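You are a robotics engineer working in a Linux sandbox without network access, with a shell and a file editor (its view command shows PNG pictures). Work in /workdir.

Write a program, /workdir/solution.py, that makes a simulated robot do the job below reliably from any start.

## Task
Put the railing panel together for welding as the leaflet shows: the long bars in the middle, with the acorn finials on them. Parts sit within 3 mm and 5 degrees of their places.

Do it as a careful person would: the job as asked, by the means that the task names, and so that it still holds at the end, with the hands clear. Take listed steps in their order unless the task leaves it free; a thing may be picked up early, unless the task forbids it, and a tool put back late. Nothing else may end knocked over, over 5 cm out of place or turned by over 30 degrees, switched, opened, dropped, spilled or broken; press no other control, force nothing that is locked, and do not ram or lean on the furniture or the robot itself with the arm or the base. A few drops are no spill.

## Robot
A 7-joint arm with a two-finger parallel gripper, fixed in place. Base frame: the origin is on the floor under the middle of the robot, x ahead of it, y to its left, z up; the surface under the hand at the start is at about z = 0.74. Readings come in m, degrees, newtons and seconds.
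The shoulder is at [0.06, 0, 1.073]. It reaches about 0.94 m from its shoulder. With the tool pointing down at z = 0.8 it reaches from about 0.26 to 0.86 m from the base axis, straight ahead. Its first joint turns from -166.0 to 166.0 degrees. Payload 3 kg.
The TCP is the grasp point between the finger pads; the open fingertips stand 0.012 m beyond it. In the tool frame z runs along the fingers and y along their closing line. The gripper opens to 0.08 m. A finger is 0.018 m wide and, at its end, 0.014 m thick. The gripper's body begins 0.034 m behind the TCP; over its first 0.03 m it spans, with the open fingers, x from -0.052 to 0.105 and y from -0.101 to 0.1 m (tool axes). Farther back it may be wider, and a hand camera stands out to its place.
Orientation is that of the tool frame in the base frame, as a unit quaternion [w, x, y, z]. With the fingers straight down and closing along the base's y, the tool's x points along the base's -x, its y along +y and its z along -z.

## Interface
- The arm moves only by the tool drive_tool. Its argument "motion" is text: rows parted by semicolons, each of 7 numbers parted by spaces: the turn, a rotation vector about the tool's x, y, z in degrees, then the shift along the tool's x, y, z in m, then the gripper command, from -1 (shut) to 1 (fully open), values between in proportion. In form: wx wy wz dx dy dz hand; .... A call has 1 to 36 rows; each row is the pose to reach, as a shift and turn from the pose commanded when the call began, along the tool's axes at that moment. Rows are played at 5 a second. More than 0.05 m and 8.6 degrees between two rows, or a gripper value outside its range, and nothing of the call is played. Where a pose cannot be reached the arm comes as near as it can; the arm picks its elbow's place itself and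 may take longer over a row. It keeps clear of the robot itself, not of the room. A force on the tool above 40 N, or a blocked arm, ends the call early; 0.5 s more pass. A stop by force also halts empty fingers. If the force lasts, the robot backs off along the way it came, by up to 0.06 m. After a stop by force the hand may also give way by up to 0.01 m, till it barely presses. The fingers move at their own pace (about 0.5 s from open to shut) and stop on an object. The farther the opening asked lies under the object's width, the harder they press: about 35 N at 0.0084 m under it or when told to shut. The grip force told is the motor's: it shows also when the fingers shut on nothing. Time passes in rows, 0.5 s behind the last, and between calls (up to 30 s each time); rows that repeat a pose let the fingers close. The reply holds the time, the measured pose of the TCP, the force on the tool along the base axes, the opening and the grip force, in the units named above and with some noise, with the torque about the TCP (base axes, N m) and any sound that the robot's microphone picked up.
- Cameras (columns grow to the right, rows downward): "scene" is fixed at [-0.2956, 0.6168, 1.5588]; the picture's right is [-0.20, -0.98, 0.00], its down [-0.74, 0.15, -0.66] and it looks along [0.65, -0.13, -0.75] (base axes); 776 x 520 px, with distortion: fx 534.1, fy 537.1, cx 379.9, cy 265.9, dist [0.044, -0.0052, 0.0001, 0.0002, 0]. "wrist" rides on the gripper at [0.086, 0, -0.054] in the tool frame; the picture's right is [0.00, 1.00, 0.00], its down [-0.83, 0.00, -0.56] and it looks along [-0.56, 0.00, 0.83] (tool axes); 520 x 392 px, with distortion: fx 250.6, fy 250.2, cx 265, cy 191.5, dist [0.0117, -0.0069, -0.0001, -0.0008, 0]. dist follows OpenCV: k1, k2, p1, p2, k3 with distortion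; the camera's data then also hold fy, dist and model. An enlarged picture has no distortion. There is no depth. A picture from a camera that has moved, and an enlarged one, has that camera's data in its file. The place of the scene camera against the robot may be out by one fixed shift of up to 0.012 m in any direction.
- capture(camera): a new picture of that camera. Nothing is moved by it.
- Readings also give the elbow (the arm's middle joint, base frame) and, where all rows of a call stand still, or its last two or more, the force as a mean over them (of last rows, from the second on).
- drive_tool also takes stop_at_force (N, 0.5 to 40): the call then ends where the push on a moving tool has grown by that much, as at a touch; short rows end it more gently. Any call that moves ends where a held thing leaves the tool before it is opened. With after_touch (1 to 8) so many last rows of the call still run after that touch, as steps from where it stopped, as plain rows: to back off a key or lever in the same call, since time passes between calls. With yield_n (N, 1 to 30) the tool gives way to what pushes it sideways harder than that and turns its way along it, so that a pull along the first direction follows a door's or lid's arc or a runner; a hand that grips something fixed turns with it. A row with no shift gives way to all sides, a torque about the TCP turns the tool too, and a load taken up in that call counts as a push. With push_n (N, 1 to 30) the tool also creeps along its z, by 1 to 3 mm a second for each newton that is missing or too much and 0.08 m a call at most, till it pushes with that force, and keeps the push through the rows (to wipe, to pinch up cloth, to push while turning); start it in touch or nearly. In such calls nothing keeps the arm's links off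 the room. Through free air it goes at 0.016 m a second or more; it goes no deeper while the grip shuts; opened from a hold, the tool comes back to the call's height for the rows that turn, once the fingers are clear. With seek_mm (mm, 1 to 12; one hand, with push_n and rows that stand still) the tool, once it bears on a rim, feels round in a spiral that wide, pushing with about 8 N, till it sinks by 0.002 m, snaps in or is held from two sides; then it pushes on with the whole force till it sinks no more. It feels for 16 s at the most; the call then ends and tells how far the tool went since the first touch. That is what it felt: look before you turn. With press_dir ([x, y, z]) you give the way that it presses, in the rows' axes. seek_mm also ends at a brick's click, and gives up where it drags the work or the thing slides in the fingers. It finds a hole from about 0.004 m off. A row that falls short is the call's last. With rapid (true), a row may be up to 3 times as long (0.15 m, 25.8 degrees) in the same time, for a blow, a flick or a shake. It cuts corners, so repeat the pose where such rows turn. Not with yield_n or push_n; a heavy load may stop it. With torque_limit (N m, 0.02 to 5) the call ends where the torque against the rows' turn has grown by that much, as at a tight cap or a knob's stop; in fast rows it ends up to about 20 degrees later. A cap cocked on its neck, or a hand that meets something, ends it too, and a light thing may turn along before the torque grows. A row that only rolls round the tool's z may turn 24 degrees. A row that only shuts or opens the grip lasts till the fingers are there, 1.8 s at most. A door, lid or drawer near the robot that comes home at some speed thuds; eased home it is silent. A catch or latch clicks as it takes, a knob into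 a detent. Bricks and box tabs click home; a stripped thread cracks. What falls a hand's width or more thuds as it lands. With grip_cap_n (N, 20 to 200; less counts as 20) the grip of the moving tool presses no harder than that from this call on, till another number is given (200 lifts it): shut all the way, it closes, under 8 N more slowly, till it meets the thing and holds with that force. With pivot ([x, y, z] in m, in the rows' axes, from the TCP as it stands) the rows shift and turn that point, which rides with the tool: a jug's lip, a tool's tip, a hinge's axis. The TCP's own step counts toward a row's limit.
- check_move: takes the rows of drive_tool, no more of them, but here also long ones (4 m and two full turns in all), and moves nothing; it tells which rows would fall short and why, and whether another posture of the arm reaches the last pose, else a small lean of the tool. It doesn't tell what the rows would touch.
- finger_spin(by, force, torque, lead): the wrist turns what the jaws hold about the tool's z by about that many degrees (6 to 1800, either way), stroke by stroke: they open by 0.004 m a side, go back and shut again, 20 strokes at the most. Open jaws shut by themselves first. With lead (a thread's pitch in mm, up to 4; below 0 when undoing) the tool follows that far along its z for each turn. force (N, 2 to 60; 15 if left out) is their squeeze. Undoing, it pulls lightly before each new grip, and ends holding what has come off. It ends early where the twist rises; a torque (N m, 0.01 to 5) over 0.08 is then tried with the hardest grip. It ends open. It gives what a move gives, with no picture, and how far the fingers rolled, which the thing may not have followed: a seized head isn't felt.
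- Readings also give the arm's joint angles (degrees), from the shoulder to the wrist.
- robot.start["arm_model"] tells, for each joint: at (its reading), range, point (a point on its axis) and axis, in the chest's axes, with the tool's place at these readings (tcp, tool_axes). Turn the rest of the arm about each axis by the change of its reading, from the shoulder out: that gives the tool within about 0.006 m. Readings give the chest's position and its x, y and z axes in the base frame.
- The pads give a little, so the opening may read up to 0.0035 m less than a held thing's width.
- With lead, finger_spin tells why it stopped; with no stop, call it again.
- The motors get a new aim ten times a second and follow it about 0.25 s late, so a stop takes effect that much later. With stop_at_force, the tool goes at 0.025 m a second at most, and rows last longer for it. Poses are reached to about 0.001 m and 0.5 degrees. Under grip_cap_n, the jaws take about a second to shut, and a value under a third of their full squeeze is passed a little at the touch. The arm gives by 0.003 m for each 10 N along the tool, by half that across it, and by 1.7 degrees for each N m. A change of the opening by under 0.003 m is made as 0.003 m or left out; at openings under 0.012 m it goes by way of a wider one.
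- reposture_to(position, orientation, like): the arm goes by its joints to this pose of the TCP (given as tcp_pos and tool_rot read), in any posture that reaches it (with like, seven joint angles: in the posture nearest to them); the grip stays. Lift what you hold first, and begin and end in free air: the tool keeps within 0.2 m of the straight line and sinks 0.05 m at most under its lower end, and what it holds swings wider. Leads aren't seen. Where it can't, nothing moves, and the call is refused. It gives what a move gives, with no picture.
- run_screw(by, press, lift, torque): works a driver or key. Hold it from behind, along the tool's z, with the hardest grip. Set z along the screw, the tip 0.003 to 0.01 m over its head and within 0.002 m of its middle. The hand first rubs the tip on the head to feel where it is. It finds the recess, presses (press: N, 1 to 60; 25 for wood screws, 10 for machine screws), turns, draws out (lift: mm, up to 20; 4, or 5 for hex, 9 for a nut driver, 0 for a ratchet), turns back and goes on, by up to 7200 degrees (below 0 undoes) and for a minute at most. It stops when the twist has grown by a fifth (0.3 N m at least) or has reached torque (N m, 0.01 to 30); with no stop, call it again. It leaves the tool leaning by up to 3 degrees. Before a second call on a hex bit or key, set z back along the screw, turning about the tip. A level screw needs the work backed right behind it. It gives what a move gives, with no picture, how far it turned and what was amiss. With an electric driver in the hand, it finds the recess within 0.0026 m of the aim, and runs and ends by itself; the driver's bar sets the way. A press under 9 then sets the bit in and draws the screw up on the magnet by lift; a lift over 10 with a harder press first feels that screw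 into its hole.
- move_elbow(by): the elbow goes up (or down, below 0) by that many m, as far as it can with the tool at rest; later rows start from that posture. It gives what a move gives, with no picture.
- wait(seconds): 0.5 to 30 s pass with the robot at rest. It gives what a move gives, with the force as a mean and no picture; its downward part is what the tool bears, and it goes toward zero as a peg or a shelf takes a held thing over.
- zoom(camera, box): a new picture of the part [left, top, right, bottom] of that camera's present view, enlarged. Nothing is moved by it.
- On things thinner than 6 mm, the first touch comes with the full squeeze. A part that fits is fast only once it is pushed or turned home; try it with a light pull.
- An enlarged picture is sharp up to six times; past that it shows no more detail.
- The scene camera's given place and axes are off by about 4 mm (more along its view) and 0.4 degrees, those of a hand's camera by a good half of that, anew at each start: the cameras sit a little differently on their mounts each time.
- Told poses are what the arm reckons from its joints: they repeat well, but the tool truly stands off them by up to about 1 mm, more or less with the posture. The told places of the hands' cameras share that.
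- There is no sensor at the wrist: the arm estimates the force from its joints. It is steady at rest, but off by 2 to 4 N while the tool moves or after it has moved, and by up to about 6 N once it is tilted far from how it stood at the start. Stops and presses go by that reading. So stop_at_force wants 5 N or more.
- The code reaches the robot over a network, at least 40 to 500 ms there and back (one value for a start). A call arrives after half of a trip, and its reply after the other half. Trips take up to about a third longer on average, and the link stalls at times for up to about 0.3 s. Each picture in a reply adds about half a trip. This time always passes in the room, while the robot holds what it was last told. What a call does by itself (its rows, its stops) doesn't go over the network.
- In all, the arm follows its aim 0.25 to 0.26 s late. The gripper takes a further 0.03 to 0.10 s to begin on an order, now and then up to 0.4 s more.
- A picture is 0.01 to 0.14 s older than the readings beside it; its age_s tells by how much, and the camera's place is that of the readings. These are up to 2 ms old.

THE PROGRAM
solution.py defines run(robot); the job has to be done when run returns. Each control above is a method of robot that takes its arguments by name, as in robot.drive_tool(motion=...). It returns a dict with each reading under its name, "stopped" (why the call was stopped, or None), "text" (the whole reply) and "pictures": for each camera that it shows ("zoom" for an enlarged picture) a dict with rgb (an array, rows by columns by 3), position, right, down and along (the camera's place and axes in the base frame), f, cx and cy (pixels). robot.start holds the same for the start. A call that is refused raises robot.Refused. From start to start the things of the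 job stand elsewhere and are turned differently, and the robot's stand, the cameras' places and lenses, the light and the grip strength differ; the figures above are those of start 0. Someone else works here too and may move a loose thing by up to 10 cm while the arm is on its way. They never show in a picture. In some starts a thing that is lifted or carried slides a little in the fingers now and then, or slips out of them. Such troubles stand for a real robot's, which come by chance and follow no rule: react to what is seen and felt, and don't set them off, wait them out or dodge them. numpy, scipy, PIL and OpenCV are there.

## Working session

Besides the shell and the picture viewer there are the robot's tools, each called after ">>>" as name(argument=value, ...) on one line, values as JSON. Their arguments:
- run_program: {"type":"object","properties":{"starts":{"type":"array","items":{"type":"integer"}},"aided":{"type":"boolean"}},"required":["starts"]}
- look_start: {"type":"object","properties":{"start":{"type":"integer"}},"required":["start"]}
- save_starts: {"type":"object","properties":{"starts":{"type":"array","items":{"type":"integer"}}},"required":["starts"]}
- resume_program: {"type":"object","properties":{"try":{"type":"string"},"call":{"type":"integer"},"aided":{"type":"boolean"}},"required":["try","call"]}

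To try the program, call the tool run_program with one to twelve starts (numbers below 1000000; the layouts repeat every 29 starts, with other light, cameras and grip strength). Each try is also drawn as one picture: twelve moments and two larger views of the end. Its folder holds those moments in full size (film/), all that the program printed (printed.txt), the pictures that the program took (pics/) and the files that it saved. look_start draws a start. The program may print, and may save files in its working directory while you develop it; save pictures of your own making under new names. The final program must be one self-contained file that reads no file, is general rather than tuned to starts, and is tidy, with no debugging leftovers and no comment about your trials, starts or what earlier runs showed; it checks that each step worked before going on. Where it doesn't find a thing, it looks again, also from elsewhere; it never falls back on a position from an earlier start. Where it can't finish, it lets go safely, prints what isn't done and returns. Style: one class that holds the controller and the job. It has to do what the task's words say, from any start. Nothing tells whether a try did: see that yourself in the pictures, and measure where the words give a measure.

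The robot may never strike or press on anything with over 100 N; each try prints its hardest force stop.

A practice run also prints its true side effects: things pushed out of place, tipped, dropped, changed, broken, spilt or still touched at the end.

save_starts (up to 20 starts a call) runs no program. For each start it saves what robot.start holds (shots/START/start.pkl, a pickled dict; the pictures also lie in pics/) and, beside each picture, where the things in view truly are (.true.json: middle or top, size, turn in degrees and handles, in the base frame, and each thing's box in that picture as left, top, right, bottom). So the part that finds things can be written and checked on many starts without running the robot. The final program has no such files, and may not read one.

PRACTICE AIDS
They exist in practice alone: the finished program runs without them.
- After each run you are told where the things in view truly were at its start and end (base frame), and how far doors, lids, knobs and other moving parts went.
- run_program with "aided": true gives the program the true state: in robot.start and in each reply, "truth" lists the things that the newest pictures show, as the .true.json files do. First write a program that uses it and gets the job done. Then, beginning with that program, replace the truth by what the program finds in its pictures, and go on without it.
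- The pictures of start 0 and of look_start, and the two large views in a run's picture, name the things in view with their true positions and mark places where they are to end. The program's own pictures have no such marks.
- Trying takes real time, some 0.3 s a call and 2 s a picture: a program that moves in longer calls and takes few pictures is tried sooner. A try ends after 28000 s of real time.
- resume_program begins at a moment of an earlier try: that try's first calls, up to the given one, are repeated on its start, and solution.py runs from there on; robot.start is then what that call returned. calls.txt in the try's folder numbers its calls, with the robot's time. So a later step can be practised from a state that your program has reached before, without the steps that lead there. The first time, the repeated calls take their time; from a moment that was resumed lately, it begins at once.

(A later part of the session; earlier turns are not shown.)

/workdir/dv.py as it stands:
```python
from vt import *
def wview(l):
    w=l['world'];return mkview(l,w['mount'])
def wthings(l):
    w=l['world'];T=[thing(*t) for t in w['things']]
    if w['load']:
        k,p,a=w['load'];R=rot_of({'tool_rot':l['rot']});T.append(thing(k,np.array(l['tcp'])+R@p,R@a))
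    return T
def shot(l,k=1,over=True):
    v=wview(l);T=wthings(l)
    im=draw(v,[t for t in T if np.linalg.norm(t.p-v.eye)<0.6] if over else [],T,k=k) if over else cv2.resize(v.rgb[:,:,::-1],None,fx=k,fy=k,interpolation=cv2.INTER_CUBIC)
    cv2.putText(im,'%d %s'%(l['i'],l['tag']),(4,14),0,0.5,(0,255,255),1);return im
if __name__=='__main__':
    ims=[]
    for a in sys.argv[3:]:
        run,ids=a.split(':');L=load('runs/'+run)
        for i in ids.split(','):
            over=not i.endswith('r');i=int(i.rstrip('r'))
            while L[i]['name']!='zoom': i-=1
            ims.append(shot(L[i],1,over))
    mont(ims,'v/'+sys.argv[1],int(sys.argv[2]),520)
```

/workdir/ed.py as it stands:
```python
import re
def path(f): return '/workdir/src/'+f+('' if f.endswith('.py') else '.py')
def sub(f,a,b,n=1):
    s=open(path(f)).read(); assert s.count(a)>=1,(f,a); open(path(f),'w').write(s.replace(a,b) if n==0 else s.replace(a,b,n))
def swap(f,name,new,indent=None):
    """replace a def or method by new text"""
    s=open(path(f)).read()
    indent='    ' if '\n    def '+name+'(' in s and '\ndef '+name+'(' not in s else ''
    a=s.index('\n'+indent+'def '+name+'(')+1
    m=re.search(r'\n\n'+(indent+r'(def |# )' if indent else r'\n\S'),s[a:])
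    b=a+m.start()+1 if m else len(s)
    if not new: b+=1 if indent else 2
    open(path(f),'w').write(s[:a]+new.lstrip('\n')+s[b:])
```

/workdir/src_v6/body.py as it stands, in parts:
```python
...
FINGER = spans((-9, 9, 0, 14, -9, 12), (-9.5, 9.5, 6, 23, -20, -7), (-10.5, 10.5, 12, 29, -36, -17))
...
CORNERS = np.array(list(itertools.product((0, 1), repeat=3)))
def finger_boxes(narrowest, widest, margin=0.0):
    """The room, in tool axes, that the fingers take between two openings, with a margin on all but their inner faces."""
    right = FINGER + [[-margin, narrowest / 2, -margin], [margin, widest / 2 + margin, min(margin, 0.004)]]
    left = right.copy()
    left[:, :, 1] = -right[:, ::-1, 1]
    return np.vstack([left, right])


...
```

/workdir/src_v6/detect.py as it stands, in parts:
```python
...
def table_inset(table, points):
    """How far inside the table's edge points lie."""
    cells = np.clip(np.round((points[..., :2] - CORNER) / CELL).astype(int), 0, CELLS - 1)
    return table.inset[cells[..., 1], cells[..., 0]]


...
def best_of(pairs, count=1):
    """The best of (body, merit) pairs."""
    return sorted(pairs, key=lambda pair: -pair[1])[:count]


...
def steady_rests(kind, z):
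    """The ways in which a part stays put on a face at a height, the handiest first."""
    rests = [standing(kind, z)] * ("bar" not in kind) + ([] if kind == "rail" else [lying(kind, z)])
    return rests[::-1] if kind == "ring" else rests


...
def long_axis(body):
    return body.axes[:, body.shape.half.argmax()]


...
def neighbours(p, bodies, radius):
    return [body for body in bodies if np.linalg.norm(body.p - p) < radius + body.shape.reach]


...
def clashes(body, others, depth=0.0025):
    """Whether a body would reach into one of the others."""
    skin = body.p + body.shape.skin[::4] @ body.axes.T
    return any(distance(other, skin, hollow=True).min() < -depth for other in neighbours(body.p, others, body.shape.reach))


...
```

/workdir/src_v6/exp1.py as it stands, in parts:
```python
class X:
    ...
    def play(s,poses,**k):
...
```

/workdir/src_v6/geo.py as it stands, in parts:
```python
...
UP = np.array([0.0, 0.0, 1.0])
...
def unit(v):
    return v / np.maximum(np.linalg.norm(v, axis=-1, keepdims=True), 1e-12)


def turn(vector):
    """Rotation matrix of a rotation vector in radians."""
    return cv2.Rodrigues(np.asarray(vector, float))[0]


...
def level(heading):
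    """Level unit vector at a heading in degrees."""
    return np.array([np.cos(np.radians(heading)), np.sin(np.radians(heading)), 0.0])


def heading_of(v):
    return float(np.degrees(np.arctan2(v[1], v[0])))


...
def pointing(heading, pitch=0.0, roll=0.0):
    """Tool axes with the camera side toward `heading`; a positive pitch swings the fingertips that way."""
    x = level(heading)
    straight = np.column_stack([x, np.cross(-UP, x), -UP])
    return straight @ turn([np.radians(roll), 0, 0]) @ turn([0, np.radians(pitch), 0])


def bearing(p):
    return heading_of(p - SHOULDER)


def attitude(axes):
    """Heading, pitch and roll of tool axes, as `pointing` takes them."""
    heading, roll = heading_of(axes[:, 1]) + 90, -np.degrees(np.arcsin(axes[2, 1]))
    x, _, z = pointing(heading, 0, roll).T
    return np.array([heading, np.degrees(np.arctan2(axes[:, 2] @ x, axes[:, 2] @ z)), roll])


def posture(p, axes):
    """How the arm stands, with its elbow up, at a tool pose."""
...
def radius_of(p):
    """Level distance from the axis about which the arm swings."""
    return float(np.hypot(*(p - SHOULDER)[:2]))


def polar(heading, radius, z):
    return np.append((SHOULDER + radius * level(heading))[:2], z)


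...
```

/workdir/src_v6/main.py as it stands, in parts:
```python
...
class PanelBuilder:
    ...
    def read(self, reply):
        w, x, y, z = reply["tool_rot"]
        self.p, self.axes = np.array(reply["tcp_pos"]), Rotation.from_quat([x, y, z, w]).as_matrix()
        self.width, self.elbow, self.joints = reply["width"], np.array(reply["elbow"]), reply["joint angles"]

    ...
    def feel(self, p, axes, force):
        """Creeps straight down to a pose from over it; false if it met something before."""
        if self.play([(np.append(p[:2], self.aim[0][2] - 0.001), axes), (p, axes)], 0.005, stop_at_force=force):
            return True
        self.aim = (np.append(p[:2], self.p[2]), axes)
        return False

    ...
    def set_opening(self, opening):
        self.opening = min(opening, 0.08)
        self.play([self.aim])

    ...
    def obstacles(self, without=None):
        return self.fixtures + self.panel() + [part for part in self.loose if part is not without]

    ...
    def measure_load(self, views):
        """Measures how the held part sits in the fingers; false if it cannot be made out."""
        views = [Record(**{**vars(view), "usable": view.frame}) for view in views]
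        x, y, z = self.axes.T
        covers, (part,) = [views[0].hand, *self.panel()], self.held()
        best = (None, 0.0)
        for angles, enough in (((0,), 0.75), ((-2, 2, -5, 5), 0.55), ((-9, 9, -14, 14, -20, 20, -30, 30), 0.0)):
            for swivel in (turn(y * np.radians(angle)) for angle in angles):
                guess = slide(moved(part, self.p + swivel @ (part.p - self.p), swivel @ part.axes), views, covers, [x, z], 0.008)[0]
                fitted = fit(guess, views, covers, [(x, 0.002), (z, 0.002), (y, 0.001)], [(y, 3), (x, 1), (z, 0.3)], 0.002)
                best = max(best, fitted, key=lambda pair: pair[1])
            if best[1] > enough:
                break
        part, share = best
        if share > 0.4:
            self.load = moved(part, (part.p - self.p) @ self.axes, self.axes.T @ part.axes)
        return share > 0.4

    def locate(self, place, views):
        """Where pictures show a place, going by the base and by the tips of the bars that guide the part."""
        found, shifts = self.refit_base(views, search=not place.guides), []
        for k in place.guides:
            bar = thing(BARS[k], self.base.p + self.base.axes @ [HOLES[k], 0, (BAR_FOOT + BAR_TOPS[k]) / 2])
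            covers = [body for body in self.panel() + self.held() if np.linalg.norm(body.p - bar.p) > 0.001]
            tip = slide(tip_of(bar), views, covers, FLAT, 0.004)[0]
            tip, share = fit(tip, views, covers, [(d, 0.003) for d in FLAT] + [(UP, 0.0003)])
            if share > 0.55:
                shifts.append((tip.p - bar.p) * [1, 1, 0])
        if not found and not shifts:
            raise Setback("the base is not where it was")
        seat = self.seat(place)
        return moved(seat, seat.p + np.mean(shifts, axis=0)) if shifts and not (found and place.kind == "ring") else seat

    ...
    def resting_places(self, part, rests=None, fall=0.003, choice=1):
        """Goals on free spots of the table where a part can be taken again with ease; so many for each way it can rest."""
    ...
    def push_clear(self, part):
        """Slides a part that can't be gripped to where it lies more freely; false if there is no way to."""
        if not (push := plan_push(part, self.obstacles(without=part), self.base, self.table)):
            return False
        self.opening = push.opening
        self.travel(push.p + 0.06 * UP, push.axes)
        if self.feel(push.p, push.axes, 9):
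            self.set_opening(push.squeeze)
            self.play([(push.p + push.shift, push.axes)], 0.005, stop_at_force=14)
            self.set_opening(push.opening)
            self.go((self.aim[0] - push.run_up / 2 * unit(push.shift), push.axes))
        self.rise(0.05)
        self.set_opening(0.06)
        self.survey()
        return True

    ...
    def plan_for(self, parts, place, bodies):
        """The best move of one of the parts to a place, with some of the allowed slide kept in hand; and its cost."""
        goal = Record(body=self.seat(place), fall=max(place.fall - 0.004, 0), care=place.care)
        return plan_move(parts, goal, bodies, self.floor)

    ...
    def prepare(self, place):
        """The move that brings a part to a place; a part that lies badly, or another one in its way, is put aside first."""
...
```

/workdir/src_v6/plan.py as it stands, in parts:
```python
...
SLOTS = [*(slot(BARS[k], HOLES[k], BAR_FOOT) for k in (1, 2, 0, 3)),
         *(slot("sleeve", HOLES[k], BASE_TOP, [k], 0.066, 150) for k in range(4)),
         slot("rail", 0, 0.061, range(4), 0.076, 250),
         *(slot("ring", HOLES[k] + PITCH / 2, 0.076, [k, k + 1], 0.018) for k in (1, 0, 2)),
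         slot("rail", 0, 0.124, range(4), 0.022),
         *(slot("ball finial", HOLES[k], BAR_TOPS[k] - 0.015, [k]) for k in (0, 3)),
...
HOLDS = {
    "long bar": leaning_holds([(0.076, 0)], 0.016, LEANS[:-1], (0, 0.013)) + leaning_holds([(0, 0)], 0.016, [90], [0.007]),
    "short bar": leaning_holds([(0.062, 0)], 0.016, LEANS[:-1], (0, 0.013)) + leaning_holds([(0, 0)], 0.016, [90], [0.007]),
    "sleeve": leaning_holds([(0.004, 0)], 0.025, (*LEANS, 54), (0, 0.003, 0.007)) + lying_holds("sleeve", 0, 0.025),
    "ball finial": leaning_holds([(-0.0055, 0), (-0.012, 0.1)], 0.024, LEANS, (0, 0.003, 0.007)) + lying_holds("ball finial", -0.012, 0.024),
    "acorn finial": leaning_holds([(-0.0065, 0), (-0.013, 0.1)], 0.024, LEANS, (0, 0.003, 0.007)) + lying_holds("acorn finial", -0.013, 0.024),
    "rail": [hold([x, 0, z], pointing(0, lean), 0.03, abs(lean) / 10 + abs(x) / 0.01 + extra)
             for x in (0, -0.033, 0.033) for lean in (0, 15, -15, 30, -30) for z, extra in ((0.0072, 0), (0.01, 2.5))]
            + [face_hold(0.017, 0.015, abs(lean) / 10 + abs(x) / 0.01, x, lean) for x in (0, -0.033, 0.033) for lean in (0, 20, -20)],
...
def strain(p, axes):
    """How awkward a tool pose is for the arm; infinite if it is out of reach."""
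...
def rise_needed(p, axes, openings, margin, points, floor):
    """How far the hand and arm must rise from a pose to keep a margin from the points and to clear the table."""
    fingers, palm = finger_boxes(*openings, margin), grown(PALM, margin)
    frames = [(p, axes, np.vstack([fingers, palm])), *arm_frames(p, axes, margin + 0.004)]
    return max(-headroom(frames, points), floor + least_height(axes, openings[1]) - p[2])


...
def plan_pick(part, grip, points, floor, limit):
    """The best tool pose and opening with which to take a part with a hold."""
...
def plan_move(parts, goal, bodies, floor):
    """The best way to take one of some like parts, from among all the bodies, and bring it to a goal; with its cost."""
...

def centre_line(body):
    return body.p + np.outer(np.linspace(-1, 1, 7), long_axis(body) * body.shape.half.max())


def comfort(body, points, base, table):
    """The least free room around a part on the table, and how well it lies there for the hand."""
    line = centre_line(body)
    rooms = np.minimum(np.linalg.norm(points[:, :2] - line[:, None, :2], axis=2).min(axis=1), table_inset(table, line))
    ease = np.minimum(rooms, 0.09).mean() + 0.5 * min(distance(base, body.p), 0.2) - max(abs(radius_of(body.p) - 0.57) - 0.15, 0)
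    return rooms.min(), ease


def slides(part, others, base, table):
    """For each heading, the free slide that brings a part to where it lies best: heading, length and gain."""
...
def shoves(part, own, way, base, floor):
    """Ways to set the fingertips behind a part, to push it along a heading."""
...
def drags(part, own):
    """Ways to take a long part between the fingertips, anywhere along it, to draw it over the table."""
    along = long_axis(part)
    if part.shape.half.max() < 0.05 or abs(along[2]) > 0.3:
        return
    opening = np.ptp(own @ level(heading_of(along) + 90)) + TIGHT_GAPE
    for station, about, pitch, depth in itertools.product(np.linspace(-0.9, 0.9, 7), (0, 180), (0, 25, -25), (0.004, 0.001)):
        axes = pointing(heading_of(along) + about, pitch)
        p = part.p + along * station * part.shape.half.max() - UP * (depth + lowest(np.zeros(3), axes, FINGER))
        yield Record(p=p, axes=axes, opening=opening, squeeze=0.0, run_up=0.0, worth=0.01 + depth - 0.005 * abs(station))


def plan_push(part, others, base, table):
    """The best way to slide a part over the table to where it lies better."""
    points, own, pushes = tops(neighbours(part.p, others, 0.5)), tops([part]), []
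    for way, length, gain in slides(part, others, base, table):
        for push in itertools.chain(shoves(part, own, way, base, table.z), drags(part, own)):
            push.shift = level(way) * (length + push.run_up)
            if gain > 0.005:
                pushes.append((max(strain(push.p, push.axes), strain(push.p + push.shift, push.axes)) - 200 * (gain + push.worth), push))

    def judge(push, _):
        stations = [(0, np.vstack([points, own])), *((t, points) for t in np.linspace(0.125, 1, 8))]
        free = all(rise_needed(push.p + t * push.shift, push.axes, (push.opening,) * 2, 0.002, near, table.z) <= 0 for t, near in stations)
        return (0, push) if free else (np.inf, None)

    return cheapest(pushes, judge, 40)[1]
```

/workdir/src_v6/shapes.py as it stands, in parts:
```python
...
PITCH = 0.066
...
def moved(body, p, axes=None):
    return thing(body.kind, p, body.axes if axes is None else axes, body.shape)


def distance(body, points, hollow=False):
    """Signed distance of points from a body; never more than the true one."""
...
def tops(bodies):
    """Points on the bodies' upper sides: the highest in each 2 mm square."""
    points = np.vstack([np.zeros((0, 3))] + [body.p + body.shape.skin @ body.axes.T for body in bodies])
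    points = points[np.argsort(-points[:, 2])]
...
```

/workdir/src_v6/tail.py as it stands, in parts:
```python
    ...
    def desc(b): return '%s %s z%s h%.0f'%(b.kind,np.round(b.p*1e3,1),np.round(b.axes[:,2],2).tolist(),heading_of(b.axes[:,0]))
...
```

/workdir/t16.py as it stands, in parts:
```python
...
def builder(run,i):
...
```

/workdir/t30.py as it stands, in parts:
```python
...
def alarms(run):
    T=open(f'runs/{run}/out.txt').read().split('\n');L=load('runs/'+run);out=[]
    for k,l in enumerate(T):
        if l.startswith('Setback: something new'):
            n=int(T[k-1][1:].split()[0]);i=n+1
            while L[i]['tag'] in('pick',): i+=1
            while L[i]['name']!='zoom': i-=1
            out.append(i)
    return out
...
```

```bash
cd /workdir && python - <<'E'
from ed import *
P='plan';M='main'
sub(P,'''             for x in (0, -0.033, 0.033) for lean in (0, 15, -15, 30, -30) for z, extra in ((0.0072, 0), (0.01, 2.5))]''',
'''             for x, lean in [*itertools.product((0, -0.033, 0.033), (0, 15, -15)), (0, 30), (0, -30)]
             for z, extra in ((0.0072, 0), (0.01, 2.5))]''')
swap(P,'comfort','''def comfort(body, points, base, table):
    """The least free room around a part on the table, and how well it lies there for the hand."""
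    line = centre_line(body)
    rooms = np.minimum(np.linalg.norm(points[:, :2] - line[:, None, :2], axis=2).min(axis=1), table_inset(table, line))
    ease = np.minimum(rooms, 0.09).mean() + 0.5 * min(distance(base, body.p), 0.2) - max(abs(radius_of(body.p) - 0.57) - 0.15, 0)
    if is_long(body):
        ease -= 2 * max(radius_of(body.p) - 0.1 * abs(long_axis(body) @ level(bearing(body.p))) - 0.73, 0)
    return rooms.min(), ease
''')
sub(P,'''def centre_line(body):''','''def is_long(body):
    return body.shape.half.max() > 0.05


def centre_line(body):''')
swap(P,'slides','''def pushed(part, lever, shift):
    """A part after a push on it at a lever from its middle; pushed off its middle, it swings about a point near its other end."""
    if not lever.any():
        return moved(part, part.p + shift)
    swing = turn(UP * np.radians(heading_of(2 * lever + shift) - heading_of(lever)))
    return moved(part, part.p - lever + swing @ lever, swing @ part.axes)


def slides(part, others, base, table):
    """For each heading and lever, the free slide that brings a part to where it lies best: those two, its length and its gain."""
    points, along = tops(neighbours(part.p, others, 0.5)), heading_of(long_axis(part))
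    present = comfort(part, points, base, table)[1]
    least_inset = min(table_inset(table, centre_line(part)).min() - 0.006, 0.03)
    straight = [(along + way, np.zeros(3), 0.2) for way in np.arange(0, 360, 22.5)]
    swings = [(along + way, level(along) * end * part.shape.half.max(), 0.75 * part.shape.half.max())
              for way in (90, -90) for end in (0.7, -0.7) if is_long(part)]
    for way, lever, farthest in straight + swings:
        gains = []
        for length in np.linspace(0.1, 1, 10) * farthest:
            body = pushed(part, lever, length * level(way))
            if clashes(body, others) or table_inset(table, centre_line(body)).min() < least_inset:
                break
            gains.append((length, comfort(body, points, base, table)[1] - present - 0.15 * length))
        for length, gain in best_of(gains):
            yield way, lever, length, gain
''')
swap(P,'shoves','''def shoves(part, own, way, lever, base, floor):
    """Ways to set the fingertips behind a part, at a lever from its middle, to push it along a heading."""
    ahead = level(way)
    slant = abs(ahead @ long_axis(part))
    if is_long(part) and 0.2 < slant < 0.95:
        return
    broadside = is_long(part) and slant < 0.5 and not lever.any()
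    rear = part.p + lever + ahead * ((own - part.p) @ ahead).min()
    headings = np.append(way + np.arange(0, 360, 90), heading_of(base.axes[:, 1]) + np.array([0, 180]))
    for heading, pitch in itertools.product(headings, (0, 20, -20, 40, -40, 52)):
        axes, opening = pointing(heading, pitch), 0.05 * (broadside and abs(ahead @ level(heading)) > 0.99)
        tips = finger_boxes(opening, opening)[::len(FINGER), CORNERS, range(3)].reshape(-1, 3) @ axes.T
        p = rear - ahead * ((tips @ ahead).max() + 0.008)
        p[2] = floor + 0.003 - tips[:, 2].min()
        yield Record(p=p, axes=axes, opening=opening, squeeze=opening, run_up=0.008, worth=0.0)
''')
sub(P,'if part.shape.half.max() < 0.05 or abs(along[2]) > 0.3:','if not is_long(part) or abs(along[2]) > 0.3:')
sub(P,'''    for way, length, gain in slides(part, others, base, table):
        for push in itertools.chain(shoves(part, own, way, base, table.z), drags(part, own)):
            push.shift = level(way) * (length + push.run_up)
''','''    for way, lever, length, gain in slides(part, others, base, table):
        for push in itertools.chain(shoves(part, own, way, lever, base, table.z), () if lever.any() else drags(part, own)):
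            push.shift, push.lever = level(way) * (length + push.run_up), lever
''')
sub(M,'''        for angles, enough in (((0,), 0.75), ((-2, 2, -5, 5), 0.55), ((-9, 9, -14, 14, -20, 20, -30, 30), 0.0)):
            for swivel in (turn(y * np.radians(angle)) for angle in angles):''','''        for angles, enough in (((0,), 0.75), ((2, 5), 0.58), ((9, 14, 20, 30), 0.58), (range(36, 91, 6), 0.0)):
            for swivel in (turn(y * np.radians(angle)) for angle in np.union1d(angles, np.negative(angles))):''')
sub(M,'''        if share > 0.4:
            self.load = moved(part, (part.p - self.p) @ self.axes, self.axes.T @ part.axes)
        return share > 0.4''','''        if measured := share > 0.53:
            self.load = moved(part, (part.p - self.p) @ self.axes, self.axes.T @ part.axes)
        return measured''')
sub(M,"if not found and not shifts:","if not found and len(shifts) < max(len(place.guides) / 2, 1):")
E
cat > t48.py <<'E'
from t22 import *
import sys
def simulate(B,part,log):
    """mimic prepare()"""
    place=[p for p in SLOTS if p.kind==part.kind][-1 if part.kind=='rail' else 0]
    for n in range(5):
        if B.plan_for([part],place,B.obstacles())[1]: log.append('direct');return True
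        oth=B.obstacles(without=part)
        if any(plan_pick(part,g,tops(neighbours(part.p,oth,.4)),B.floor,60)[1] for g in HOLDS[part.kind]):
            for goal in B.resting_places(part):
                if B.plan_for([goal.body],place,oth)[1] and plan_move([part],goal,B.obstacles(),B.floor)[1]: log.append('restage');return True
        r=plan_push(part,oth,B.base,B.table)
        if not r: log.append('NO PUSH');return False
        sh=r.shift-unit(r.shift)*r.run_up
        new=pushed(part,r.lever,sh);part.p,part.axes=new.p,new.axes
        log.append(('swing' if r.lever.any() else 'drag' if not r.run_up else 'shove')+'%.0f/p%.0f'%(np.linalg.norm(sh)*1e3,attitude(r.axes)[1]))
    return False
if __name__=='__main__':
    B=builder('019_start26',430);part=[p for p in B.loose if p.kind=='rail'][0]
    log=[];t=time.time();print(simulate(B,part,log),log,desc(part),time.time()-t)
E
python t48.py
```

```text
False ['NO PUSH'] rail [867.7 136.8 747.3] z[0.0, 0.0, 1.0] h102 1.0244009494781494
```

```bash
cd /workdir && cat > t49.py <<'E'
from t22 import *
B=builder('019_start26',430);part=[p for p in B.loose if p.kind=='rail'][0]
oth=B.obstacles(without=part);own=tops([part]);points=tops(neighbours(part.p,oth,.5))
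print(table_inset(B.table,centre_line(part)))
for way,lever,length,gain in slides(part,oth,B.base,B.table):
    print(round(way%360),lever.round(3),round(length,3),round(gain,3))
    if gain>0.005:
      for push in shoves(part,own,way,lever,B.base,B.floor):
        sh=level(way)*(length+.008)
        s=(strain(push.p,push.axes),strain(push.p+sh,push.axes))
        if s[0]<np.inf: print('    ',attitude(push.axes).round(),np.round(s,1),[round(1e3*rise_needed(push.p+t*sh,push.axes,(push.opening,)*2,.002,near,B.floor),1) for t,near in [(0,np.vstack([points,own])),(.5,points),(1,points)]])
E
python t49.py
```

```text
[0.11 0.14 0.16 0.12 0.1  0.07 0.05]
102 [0. 0. 0.] 0.02 -0.01
125 [0. 0. 0.] 0.08 0.057
147 [0. 0. 0.] 0.08 0.13
170 [0. 0. 0.] 0.06 0.131
192 [0. 0. 0.] 0.02 0.049
215 [0. 0. 0.] 0.04 0.092
237 [0. 0. 0.] 0.02 0.038
260 [0. 0. 0.] 0.04 0.038
282 [0. 0. 0.] 0.02 0.001
305 [0. 0. 0.] 0.02 -0.02
327 [0. 0. 0.] 0.02 -0.039
350 [0. 0. 0.] 0.02 -0.051
12 [0. 0. 0.] 0.02 -0.058
35 [0. 0. 0.] 0.02 -0.057
57 [0. 0. 0.] 0.02 -0.047
80 [0. 0. 0.] 0.02 -0.031
192 [-0.02  0.09  0.  ] 0.056 0.117
192 [ 0.02 -0.09 -0.  ] 0.047 0.084
12 [-0.02  0.09  0.  ] 0.009 -0.021
12 [ 0.02 -0.09 -0.  ] 0.009 -0.003
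```

```bash
cd /workdir && python - <<'E'
from ed import *
sub('plan','(0, 20, -20, 40, -40, 52)','(0, 15, -15, 26, -26, 33, -33, 42, 52)')
E
python t49.py | tail -12; python t48.py; python - <<'E'
from t16 import *
for r in (.8,.84,.88,.9,.92,.94):
    print(r,[(p,round(posture(polar(0,r,.755),pointing(180,-p)).stretch,3),round(posture(polar(0,r,.755),pointing(180,-p)).bend),round(posture(polar(0,r,.755),pointing(180,-p)).twist)) for p in (15,20,26,30,33,38,45,52)])
E
```

```text
57 [0. 0. 0.] 0.02 -0.047
80 [0. 0. 0.] 0.02 -0.031
192 [-0.02  0.09  0.  ] 0.056 0.117
     [192. -26.  -0.] [2.9 inf] [np.float64(-0.5), np.float64(-0.5), np.float64(-0.5)]
     [192. -33.  -0.] [4.1 inf] [np.float64(6.5), np.float64(6.5), np.float64(6.5)]
     [12. 26. -0.] [3.2 inf] [np.float64(-0.5), np.float64(-0.5), np.float64(-0.5)]
     [12. 33. -0.] [4.4 inf] [np.float64(-0.5), np.float64(-0.5), np.float64(-0.5)]
192 [ 0.02 -0.09 -0.  ] 0.047 0.084
     [192. -33.  -0.] [4.3 inf] [np.float64(6.5), np.float64(6.5), np.float64(6.5)]
     [12. 33. -0.] [5.1 inf] [np.float64(-0.5), np.float64(-0.5), np.float64(-0.5)]
12 [-0.02  0.09  0.  ] 0.009 -0.021
12 [ 0.02 -0.09 -0.  ] 0.009 -0.003
True ['shove20/p26', 'direct'] rail [848.1 132.6 747.3] z[0.0, 0.0, 1.0] h102 1.3974735736846924
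0.8 [(15, np.float64(0.676), 33, 0), (20, np.float64(0.665), 24, 0), (26, np.float64(0.653), 14, 0), (30, np.float64(0.647), 8, 0), (33, np.float64(0.643), 3, 0), (38, np.float64(0.749), 32, 180), (45, np.float64(0.724), 24, 180), (52, np.float64(0.702), 4, 180)]
0.84 [(15, np.float64(0.715), 46, 0), (20, np.float64(0.703), 34, 0), (26, np.float64(0.692), 23, 0), (30, np.float64(0.685), 16, 0), (33, np.float64(0.681), 11, 0), (38, np.float64(0.676), 4, 0), (45, np.float64(0.764), 25, 180), (52, np.float64(0.741), 16, 180)]
0.88 [(15, np.float64(0.755), 52, 0), (20, np.float64(0.743), 46, 0), (26, np.float64(0.73), 38, 0), (30, np.float64(0.724), 33, 0), (33, np.float64(0.72), 29, 0), (38, np.float64(0.714), 17, 0), (45, np.float64(0.711), 6, 0), (52, np.float64(0.781), 17, 180)]
0.9 [(15, np.float64(0.774), 52, 0), (20, np.float64(0.762), 46, 0), (26, np.float64(0.75), 39, 0), (30, np.float64(0.743), 34, 0), (33, np.float64(0.739), 30, 0), (38, np.float64(0.734), 23, 0), (45, np.float64(0.73), 14, 0), (52, np.float64(0.731), 5, 0)]
0.92 [(15, np.float64(0.794), 53, 0), (20, np.float64(0.782), 47, 0), (26, np.float64(0.769), 39, 0), (30, np.float64(0.763), 34, 0), (33, np.float64(0.758), 30, 0), (38, np.float64(0.753), 24, 0), (45, np.float64(0.749), 15, 0), (52, np.float64(0.749), 5, 0)]
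0.94 [(15, np.float64(0.814), 53, 0), (20, np.float64(0.801), 47, 0), (26, np.float64(0.789), 39, 0), (30, np.float64(0.782), 34, 0), (33, np.float64(0.778), 31, 0), (38, np.float64(0.772), 24, 0), (45, np.float64(0.768), 15, 0), (52, np.float64(0.768), 6, 0)]
```

```bash
cd /workdir && python - <<'E'
from ed import *
P='plan'
swap(P,'slides','''def slides(part, others, base, table):
    """The headings and levers at which to push a part, each with the free lengths that make it lie better and their gains."""
    points, along = tops(neighbours(part.p, others, 0.5)), heading_of(long_axis(part))
    present = comfort(part, points, base, table)[1]
    least_inset = min(table_inset(table, centre_line(part)).min() - 0.006, 0.03)
    straight = [(along + way, np.zeros(3), 0.2) for way in np.arange(0, 360, 22.5)]
    swings = [(along + way, level(along) * end * part.shape.half.max(), 0.75 * part.shape.half.max())
              for way in (90, -90) for end in (0.7, -0.7) if is_long(part)]
    for way, lever, farthest in straight + swings:
        gains = {0.0: 0.005}
        for length in np.linspace(0.1, 1, 10) * farthest:
            body = pushed(part, lever, length * level(way))
            if clashes(body, others) or table_inset(table, centre_line(body)).min() < least_inset:
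                break
            if (gain := comfort(body, points, base, table)[1] - present - 0.15 * length) > max(gains.values()):
                gains[length] = gain
        yield way, lever, list(gains.items())[1:]
''')
sub(P,'''    for way, lever, length, gain in slides(part, others, base, table):
        for push in itertools.chain(shoves(part, own, way, lever, base, table.z), () if lever.any() else drags(part, own)):
            push.shift, push.lever = level(way) * (length + push.run_up), lever
            if gain > 0.005:
                pushes.append((max(strain(push.p, push.axes), strain(push.p + push.shift, push.axes)) - 200 * (gain + push.worth), push))
''','''    for way, lever, gains in slides(part, others, base, table):
        touches = [*shoves(part, own, way, lever, base, table.z), *(() if lever.any() else drags(part, own))] if gains else []
        for touch in touches:
            worst = strain(touch.p, touch.axes)
            for length, gain in gains if worst < np.inf else ():
                push = Record(**vars(touch), shift=level(way) * (length + touch.run_up), lever=lever)
                worst = max(worst, strain(push.p + push.shift, push.axes))
                pushes.append((worst - 200 * (gain + push.worth), push))
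''')
E
python t48.py
cat > t50.py <<'E'
from t48 import *
kind=sys.argv[1].replace('_',' ');r0,r1=map(float,sys.argv[2:4]);N=int(sys.argv[4]);rng=np.random.default_rng(int(sys.argv[5]))
runs=sys.argv[6:]
for run in runs:
    T=open(f'runs/{run}/out.txt').read().split('\n')
    call=int([l for l in T if '===== '+kind in l][0].split()[0][1:])
    B=builder(run,call);keep=[p for p in B.loose if p.kind!=kind];n=0
    while n<N:
        rest=steady_rests(kind,B.floor)[0]
        sp=polar(rng.uniform(-60,100),rng.uniform(r0,r1),0);h=rng.uniform(0,180) if kind!='rail' else rng.normal(90,25)
        part=moved(rest,rest.p+sp,turn(UP*np.radians(bearing(sp)+h))@rest.axes)
        B.loose=keep
        if table_inset(B.table,centre_line(part)).min()<.03 or min(distance(o,part.p+part.shape.skin[::4]@part.axes.T).min() for o in B.obstacles())<.012: continue
        near=min((distance(o,part.p+part.shape.skin[::4]@part.axes.T).min(),o.kind) for o in B.obstacles())
        n+=1;B.loose=keep+[part];log=[];t=time.time();d0='r%.0f rel%.0f near %.0f %s'%(radius_of(part.p)*1e3,h,near[0]*1e3,near[1])
        ok=simulate(B,part,log);print(run,'OK  ' if ok else 'FAIL',d0,log,'%.0fs'%(time.time()-t),flush=True)
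E
(timeout 500 python t50.py rail .78 .86 6 1 019_start26 019_start25 019_start27 019_start28 > v/mc1.txt 2>&1 &
timeout 500 python t50.py rail .78 .86 6 2 016_start88 016_start94 016_start99 019_start95 > v/mc2.txt 2>&1; wait); cat v/mc1.txt v/mc2.txt
```

```text
True ['swing47/p-26', 'direct'] rail [846.2 129.1 747.3] z[0.0, 0.0, 1.0] h117 1.1858031749725342
019_start26 OK   r813 rel99 near 30 rack ['restage'] 2s
019_start26 FAIL r835 rel98 near 51 rack ['NO PUSH'] 1s
019_start26 OK   r818 rel82 near 27 unknown ['shove40/p-26', 'direct'] 1s
019_start26 OK   r803 rel78 near 21 acorn finial ['direct'] 1s
019_start26 OK   r827 rel96 near 19 tray ['swing47/p26', 'direct'] 2s
019_start26 OK   r833 rel109 near 58 unknown ['swing56/p-26', 'direct'] 2s
019_start25 OK   r804 rel64 near 19 tray ['direct'] 0s
019_start25 OK   r799 rel61 near 31 tray ['direct'] 0s
019_start25 FAIL r822 rel74 near 26 leaflet ['NO PUSH'] 1s
019_start25 OK   r810 rel93 near 19 leaflet ['swing28/p-26', 'direct'] 2s
019_start25 OK   r809 rel94 near 21 leaflet ['swing28/p-26', 'direct'] 3s
019_start25 OK   r783 rel76 near 23 leaflet ['direct'] 0s
019_start27 FAIL r837 rel82 near 53 tray ['NO PUSH'] 0s
019_start27 FAIL r828 rel92 near 52 tray ['NO PUSH'] 1s
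019_start27 OK   r814 rel98 near 30 tray ['restage'] 2s
019_start27 OK   r797 rel78 near 24 tray ['direct'] 0s
019_start27 FAIL r857 rel91 near 81 tray ['NO PUSH'] 1s
019_start27 OK   r854 rel29 near 24 tray ['direct'] 0s
019_start28 OK   r784 rel93 near 75 rack ['direct'] 0s
019_start28 OK   r801 rel77 near 34 leaflet ['direct'] 0s
019_start28 FAIL r840 rel90 near 105 leaflet ['NO PUSH'] 0s
019_start28 FAIL r847 rel106 near 109 leaflet ['NO PUSH'] 1s
019_start28 FAIL r845 rel104 near 130 rack ['NO PUSH'] 1s
019_start28 OK   r802 rel91 near 44 leaflet ['direct'] 0s
016_start88 OK   r851 rel135 near 23 tray ['restage'] 2s
016_start88 OK   r852 rel120 near 56 tray ['drag60/p25', 'direct'] 1s
016_start88 OK   r819 rel120 near 20 tray ['direct'] 0s
016_start88 FAIL r833 rel99 near 15 tray ['NO PUSH'] 1s
016_start88 OK   r844 rel110 near 30 tray ['swing66/p-26', 'drag100/p0', 'direct'] 2s
016_start88 OK   r826 rel70 near 15 tray ['drag140/p-25', 'direct'] 1s
016_start94 OK   r832 rel65 near 19 ring ['drag120/p-25', 'direct'] 1s
016_start94 OK   r817 rel82 near 124 rack ['shove40/p-26', 'direct'] 2s
016_start94 FAIL r853 rel80 near 160 rack ['NO PUSH'] 1s
016_start94 OK   r833 rel65 near 76 leaflet ['drag100/p-25', 'direct'] 1s
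016_start94 FAIL r850 rel75 near 44 leaflet ['NO PUSH'] 1s
016_start94 OK   r782 rel66 near 25 leaflet ['direct'] 0s
016_start99 OK   r798 rel105 near 16 leaflet ['direct'] 0s
016_start99 OK   r840 rel76 near 68 acorn finial ['swing38/p-26', 'direct'] 1s
016_start99 OK   r848 rel116 near 21 leaflet ['swing94/p-26', 'direct'] 1s
016_start99 FAIL r860 rel80 near 66 acorn finial ['NO PUSH'] 1s
016_start99 OK   r837 rel58 near 60 tray ['direct'] 0s
016_start99 OK   r833 rel66 near 66 acorn finial ['drag60/p25', 'direct'] 1s
019_start95 FAIL r822 rel73 near 20 leaflet ['NO PUSH'] 1s
019_start95 OK   r833 rel127 near 138 rack ['direct'] 0s
019_start95 OK   r788 rel110 near 35 ball finial ['direct'] 0s
019_start95 FAIL r838 rel94 near 23 ball finial ['NO PUSH'] 1s
019_start95 OK   r818 rel134 near 83 rack ['direct'] 0s
019_start95 OK   r808 rel71 near 13 ball finial ['restage'] 1s
```

```bash
cd /workdir && python - <<'E'
from ed import *
P='plan';M='main'
swap(P,'shoves','''def touch(p, axes, opening, squeeze=None, run_up=0.0, dip=0.0, worth=0.0):
    """A way to take hold for a push: the pose and opening to come down with, and what follows there."""
    return Record(p=p, axes=axes, opening=opening, squeeze=opening if squeeze is None else squeeze, run_up=run_up, dip=dip, worth=worth)


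def fingertips(axes, opening):
    """The corners of the fingertips, from the TCP."""
    return finger_boxes(opening, opening)[::len(FINGER), CORNERS, range(3)].reshape(-1, 3) @ axes.T


def shoves(part, own, way, lever, base, floor):
    """Ways to set the fingertips behind a part, at a lever from its middle, to push it along a heading."""
    ahead = level(way)
    slant = abs(ahead @ long_axis(part))
    if is_long(part) and 0.2 < slant < 0.95:
        return
    broadside = is_long(part) and slant < 0.5 and not lever.any()
    rear = part.p + lever + ahead * ((own - part.p) @ ahead).min()
    headings = np.append(way + np.arange(0, 360, 90), heading_of(base.axes[:, 1]) + np.array([0, 180]))
    for heading, pitch in itertools.product(headings, (0, 15, -15, 26, -26, 33, -33, 42, 52)):
        axes, opening = pointing(heading, pitch), 0.05 * (broadside and abs(ahead @ level(heading)) > 0.99)
        tips = fingertips(axes, opening)
        p = rear - ahead * ((tips @ ahead).max() + 0.008)
        yield touch(np.append(p[:2], floor + 0.003 - tips[:, 2].min()), axes, opening, run_up=0.008)


def hooks(part):
    """Ways to dip the corners of the fingertips into two holes of a rail that lies flat, to draw it over the table."""
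    if part.kind != "rail" or abs(part.axes[2, 2]) < 0.99:
        return
    opening = PITCH - FINGER[0, 1, 1]
    for station, about, pitch in itertools.product((0, -PITCH, PITCH), (90, 270), (20, 26, 31, 36)):
        for axes in (pointing(heading_of(long_axis(part)) + about, way * pitch) for way in (1, -1)):
            tips = fingertips(axes, opening)
            corner = tips[tips[:, 2] < tips[:, 2].min() + 1e-6].mean(axis=0)
            yield touch(part.p + station * long_axis(part) + 0.011 * UP - corner, axes, opening, dip=0.007)
''')
sub(P,"yield Record(p=p, axes=axes, opening=opening, squeeze=0.0, run_up=0.0, worth=0.01 + depth - 0.005 * abs(station))","yield touch(p, axes, opening, squeeze=0.0, worth=0.01 + depth - 0.005 * abs(station))")
sub(P,'''        touches = [*shoves(part, own, way, lever, base, table.z), *(() if lever.any() else drags(part, own))] if gains else []
        for touch in touches:
            worst = strain(touch.p, touch.axes)
            for length, gain in gains if worst < np.inf else ():
                push = Record(**vars(touch), shift=level(way) * (length + touch.run_up), lever=lever)
''','''        starts = [*shoves(part, own, way, lever, base, table.z), *(() if lever.any() else (*drags(part, own), *hooks(part)))]
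        for start in starts if gains else ():
            worst = strain(start.p, start.axes)
            for length, gain in gains if worst < np.inf else ():
                push = Record(**vars(start), shift=level(way) * (length + start.run_up), lever=lever)
''')
sub(M,'''        if self.feel(push.p, push.axes, 9):
            self.set_opening(push.squeeze)
            self.play([(push.p + push.shift, push.axes)], 0.005, stop_at_force=14)
''','''        if self.feel(push.p - push.dip * UP, push.axes, 9) or self.p[2] < push.p[2]:
            self.set_opening(push.squeeze)
            self.play([(self.aim[0] + push.shift, push.axes)], 0.005, stop_at_force=14)
''')
E
sed -i "s/'swing' if r.lever.any() else 'drag' if not r.run_up else 'shove'/'swing' if r.lever.any() else 'hook' if r.dip else 'drag' if not r.run_up else 'shove'/" t48.py
python t48.py
(timeout 500 python t50.py rail .80 .875 6 1 019_start26 019_start25 019_start27 019_start28 > v/mc1.txt 2>&1 &
timeout 500 python t50.py rail .80 .875 6 2 016_start88 016_start94 016_start99 019_start95 > v/mc2.txt 2>&1; wait); cat v/mc1.txt v/mc2.txt | cut -c5-
```

```text
False ['hook60/p-20', 'drag20/p0', 'drag20/p0', 'NO PUSH'] rail [781.3 119.5 747.3] z[0.0, 0.0, 1.0] h102 4.836085319519043
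start26 OK   r831 rel99 near 48 rack ['hook140/p-20', 'direct'] 1s
start26 OK   r851 rel98 near 68 rack ['hook80/p-20', 'direct'] 1s
start26 OK   r821 rel78 near 39 acorn finial ['hook40/p-20', 'direct'] 1s
start26 OK   r844 rel96 near 35 tray ['hook120/p-20', 'direct'] 1s
start26 OK   r850 rel109 near 42 unknown ['hook120/p-20', 'direct'] 1s
start26 OK   r816 rel60 near 53 leaflet ['direct'] 0s
start25 OK   r822 rel64 near 34 tray ['direct'] 0s
start25 OK   r817 rel61 near 48 tray ['direct'] 0s
start25 OK   r849 rel52 near 45 leaflet ['drag60/p0', 'direct'] 1s
start25 FAIL r866 rel101 near 26 tray ['hook60/p-26', 'NO PUSH'] 1s
start25 OK   r871 rel82 near 49 tray ['hook40/p-31', 'hook100/p-20', 'direct'] 1s
start25 OK   r816 rel56 near 31 leaflet ['direct'] 0s
start27 OK   r830 rel140 near 112 ball finial ['direct'] 0s
start27 OK   r807 rel65 near 78 tray ['direct'] 0s
start27 OK   r820 rel91 near 78 ball finial ['hook80/p-20', 'direct'] 1s
start27 OK   r812 rel98 near 80 ball finial ['restage'] 2s
start27 OK   r854 rel62 near 28 tray ['drag100/p-25', 'direct'] 1s
start27 OK   r812 rel70 near 117 tray ['direct'] 0s
start28 OK   r820 rel91 near 58 leaflet ['hook100/p-20', 'direct'] 1s
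start28 OK   r867 rel94 near 100 leaflet ['hook120/p-31', 'hook100/p-20', 'direct'] 2s
start28 OK   r867 rel106 near 45 ring ['hook100/p-26', 'direct'] 1s
start28 OK   r816 rel122 near 150 rack ['direct'] 0s
start28 OK   r810 rel110 near 127 rack ['direct'] 0s
start28 OK   r831 rel50 near 47 tray ['direct'] 0s
start88 OK   r850 rel101 near 19 tray ['hook60/p-20', 'direct'] 1s
start88 OK   r867 rel135 near 35 tray ['drag140/p25', 'direct'] 1s
start88 OK   r867 rel120 near 70 tray ['hook100/p-20', 'direct'] 1s
start88 OK   r837 rel120 near 35 tray ['direct'] 0s
start88 OK   r850 rel99 near 31 tray ['hook60/p-20', 'direct'] 1s
start88 OK   r860 rel110 near 45 tray ['hook80/p-20', 'direct'] 1s
start94 OK   r849 rel65 near 35 ring ['hook120/p-20', 'direct'] 1s
start94 OK   r854 rel63 near 24 ring ['hook120/p-20', 'direct'] 1s
start94 OK   r869 rel80 near 175 rack ['hook20/p-31', 'hook140/p-20', 'direct'] 1s
start94 OK   r850 rel65 near 83 leaflet ['hook120/p-20', 'direct'] 1s
start94 OK   r867 rel107 near 20 ring ['hook80/p-26', 'restage'] 2s
start94 OK   r866 rel75 near 56 leaflet ['hook200/p-31', 'direct'] 1s
start99 OK   r874 rel49 near 151 tray ['drag180/p-25', 'direct'] 1s
start99 OK   r856 rel76 near 81 acorn finial ['hook140/p-20', 'direct'] 1s
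start99 OK   r875 rel80 near 81 acorn finial ['hook60/p-31', 'hook120/p-20', 'direct'] 2s
start99 OK   r853 rel58 near 73 tray ['drag180/p-25', 'direct'] 1s
start99 OK   r850 rel66 near 82 acorn finial ['hook120/p-20', 'direct'] 1s
start99 OK   r813 rel106 near 104 rack ['direct'] 0s
start95 OK   r824 rel107 near 19 ball finial ['restage'] 1s
start95 OK   r865 rel104 near 20 ball finial ['hook40/p26', 'hook80/p-20', 'hook60/p-20', 'direct'] 2s
start95 FAIL r849 rel61 near 18 ring ['drag80/p-25', 'NO PUSH'] 1s
start95 OK   r808 rel110 near 42 ball finial ['direct'] 0s
start95 OK   r843 rel104 near 21 ball finial ['hook100/p-20', 'direct'] 1s
start95 OK   r854 rel94 near 34 ball finial ['hook60/p-26', 'direct'] 1s
```

```bash
cd /workdir && python - <<'E'
from ed import *
P='plan';M='main'
sub(P,'''    least_inset = min(table_inset(table, centre_line(part)).min() - 0.006, 0.03)
''','''    least_inset = min(table_inset(table, centre_line(part)).min() - 0.006, 0.03)
    walls = points * [1, 1, 0] + part.p[2] * UP
    least_gap = min(distance(part, walls).min() - 0.002, 0.003)
''')
sub(P,"if clashes(body, others) or table_inset(table, centre_line(body)).min() < least_inset:","if clashes(body, others) or distance(body, walls).min() < least_gap or table_inset(table, centre_line(body)).min() < least_inset:")
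E
python t48.py
(timeout 500 python t50.py rail .80 .875 6 1 019_start26 019_start25 019_start27 019_start28 > v/mc1.txt 2>&1 &
timeout 500 python t50.py rail .80 .875 6 2 016_start88 016_start94 016_start99 019_start95 > v/mc2.txt 2>&1; wait); cat v/mc1.txt v/mc2.txt | cut -c5- | grep -v "\['direct'\]"; cat src/exp4.py
```

```text
False ['hook20/p-20', 'NO PUSH'] rail [864.1 117.1 747.3] z[0.0, 0.0, 1.0] h102 1.1895687580108643
start26 OK   r831 rel99 near 48 rack ['hook60/p-20', 'direct'] 1s
start26 OK   r851 rel98 near 68 rack ['hook60/p-20', 'restage'] 3s
start26 OK   r821 rel78 near 39 acorn finial ['hook40/p-20', 'direct'] 1s
start26 FAIL r844 rel96 near 35 tray ['hook40/p-20', 'NO PUSH'] 1s
start26 OK   r850 rel109 near 42 unknown ['hook120/p-20', 'direct'] 1s
start25 OK   r849 rel52 near 45 leaflet ['hook80/p-20', 'direct'] 1s
start25 FAIL r866 rel101 near 26 tray ['hook20/p-26', 'NO PUSH'] 1s
start25 OK   r871 rel82 near 49 tray ['hook40/p-31', 'hook120/p-20', 'direct'] 1s
start27 OK   r820 rel91 near 78 ball finial ['swing94/p33', 'direct'] 1s
start27 OK   r812 rel98 near 80 ball finial ['restage'] 2s
start27 OK   r854 rel62 near 28 tray ['drag200/p-25', 'direct'] 1s
start28 OK   r820 rel91 near 58 leaflet ['hook100/p-20', 'direct'] 1s
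start28 OK   r867 rel94 near 100 leaflet ['hook120/p-31', 'hook100/p-20', 'direct'] 2s
start28 OK   r867 rel106 near 45 ring ['hook60/p-26', 'direct'] 1s
start88 OK   r850 rel101 near 19 tray ['hook40/p-20', 'swing9/p-26', 'swing9/p-26', 'hook100/p-20', 'direct'] 3s
start88 OK   r867 rel135 near 35 tray ['hook140/p-20', 'direct'] 1s
start88 OK   r867 rel120 near 70 tray ['hook80/p-20', 'direct'] 1s
start88 OK   r850 rel99 near 31 tray ['hook120/p-26', 'direct'] 1s
start88 OK   r860 rel110 near 45 tray ['hook120/p-20', 'direct'] 1s
start94 OK   r849 rel65 near 35 ring ['swing94/p26', 'restage'] 1s
start94 OK   r854 rel63 near 24 ring ['swing84/p26', 'restage'] 1s
start94 OK   r869 rel80 near 175 rack ['hook20/p-31', 'hook140/p-20', 'direct'] 1s
start94 OK   r850 rel65 near 83 leaflet ['hook120/p-20', 'direct'] 1s
start94 FAIL r867 rel107 near 20 ring ['hook40/p-26', 'NO PUSH'] 1s
start94 OK   r866 rel75 near 56 leaflet ['hook200/p-31', 'direct'] 1s
start99 OK   r874 rel49 near 151 tray ['drag180/p-25', 'direct'] 1s
start99 OK   r856 rel76 near 81 acorn finial ['hook120/p-20', 'direct'] 1s
start99 OK   r875 rel80 near 81 acorn finial ['hook60/p-31', 'hook120/p-20', 'direct'] 2s
start99 OK   r853 rel58 near 73 tray ['drag180/p-25', 'direct'] 1s
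start99 OK   r850 rel66 near 82 acorn finial ['hook100/p-20', 'direct'] 1s
start95 OK   r824 rel107 near 19 ball finial ['restage'] 1s
start95 OK   r865 rel104 near 20 ball finial ['hook20/p26', 'hook100/p-20', 'hook60/p-20', 'direct'] 2s
start95 FAIL r849 rel61 near 18 ring ['drag20/p-25', 'swing9/p-15', 'NO PUSH'] 1s
start95 OK   r843 rel104 near 21 ball finial ['hook100/p-20', 'direct'] 1s
start95 OK   r854 rel94 near 34 ball finial ['hook60/p-26', 'direct'] 1s


def job(robot):
    """dev: gets a rail on its edge, then lays it flat"""
    B=PanelBuilder(robot);B.survey();tipped=0
    for n in range(7):
        try:
            rails=[p for p in B.loose if p.kind=='rail']
            if edge:=[p for p in rails if abs(p.axes[2,2])<0.5]:
                r=B.restage(edge[0]);tipped+=1
                print('The tip',r,[round(p.axes[2,2],2) for p in B.loose if p.kind=='rail'])
                if tipped>2: break
                continue
            for part,goal in ((p,g) for p in rails for g in B.resting_places(p) if abs(g.body.axes[:,0]@level(bearing(g.body.p)))<0.1):
                if move:=plan_move([part],goal,B.obstacles(),B.floor)[1]: break
            B.unwind();B.pick(move)
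            p,axes=move.release.p,move.release.axes
            B.fly(p+0.15*UP,axes)
            out=level(bearing(p));roll=(60,70,65)[n%3]
            axes=max((axes@turn([np.radians(s*roll),0,0]) for s in (1,-1)),key=lambda a:a[:,2]@out)
            p=np.append(p[:2],B.floor+least_height(axes,0.08)+0.01)+0.03*out
            up=rise_needed(p,axes,(0.03,0.08),0.01,tops(B.obstacles()),B.floor);note('rise',up)
            B.go((p+0.12*UP,axes),(p+max(up,0)*UP,axes));B.load=None;B.set_opening(0.08)
            B.go((B.aim[0]-0.04*axes[:,2],axes));B.rise(0.1);B.survey()
        except Setback as e:
            note('setback',e);B.attempt(B.clear_hand,B.survey)
```

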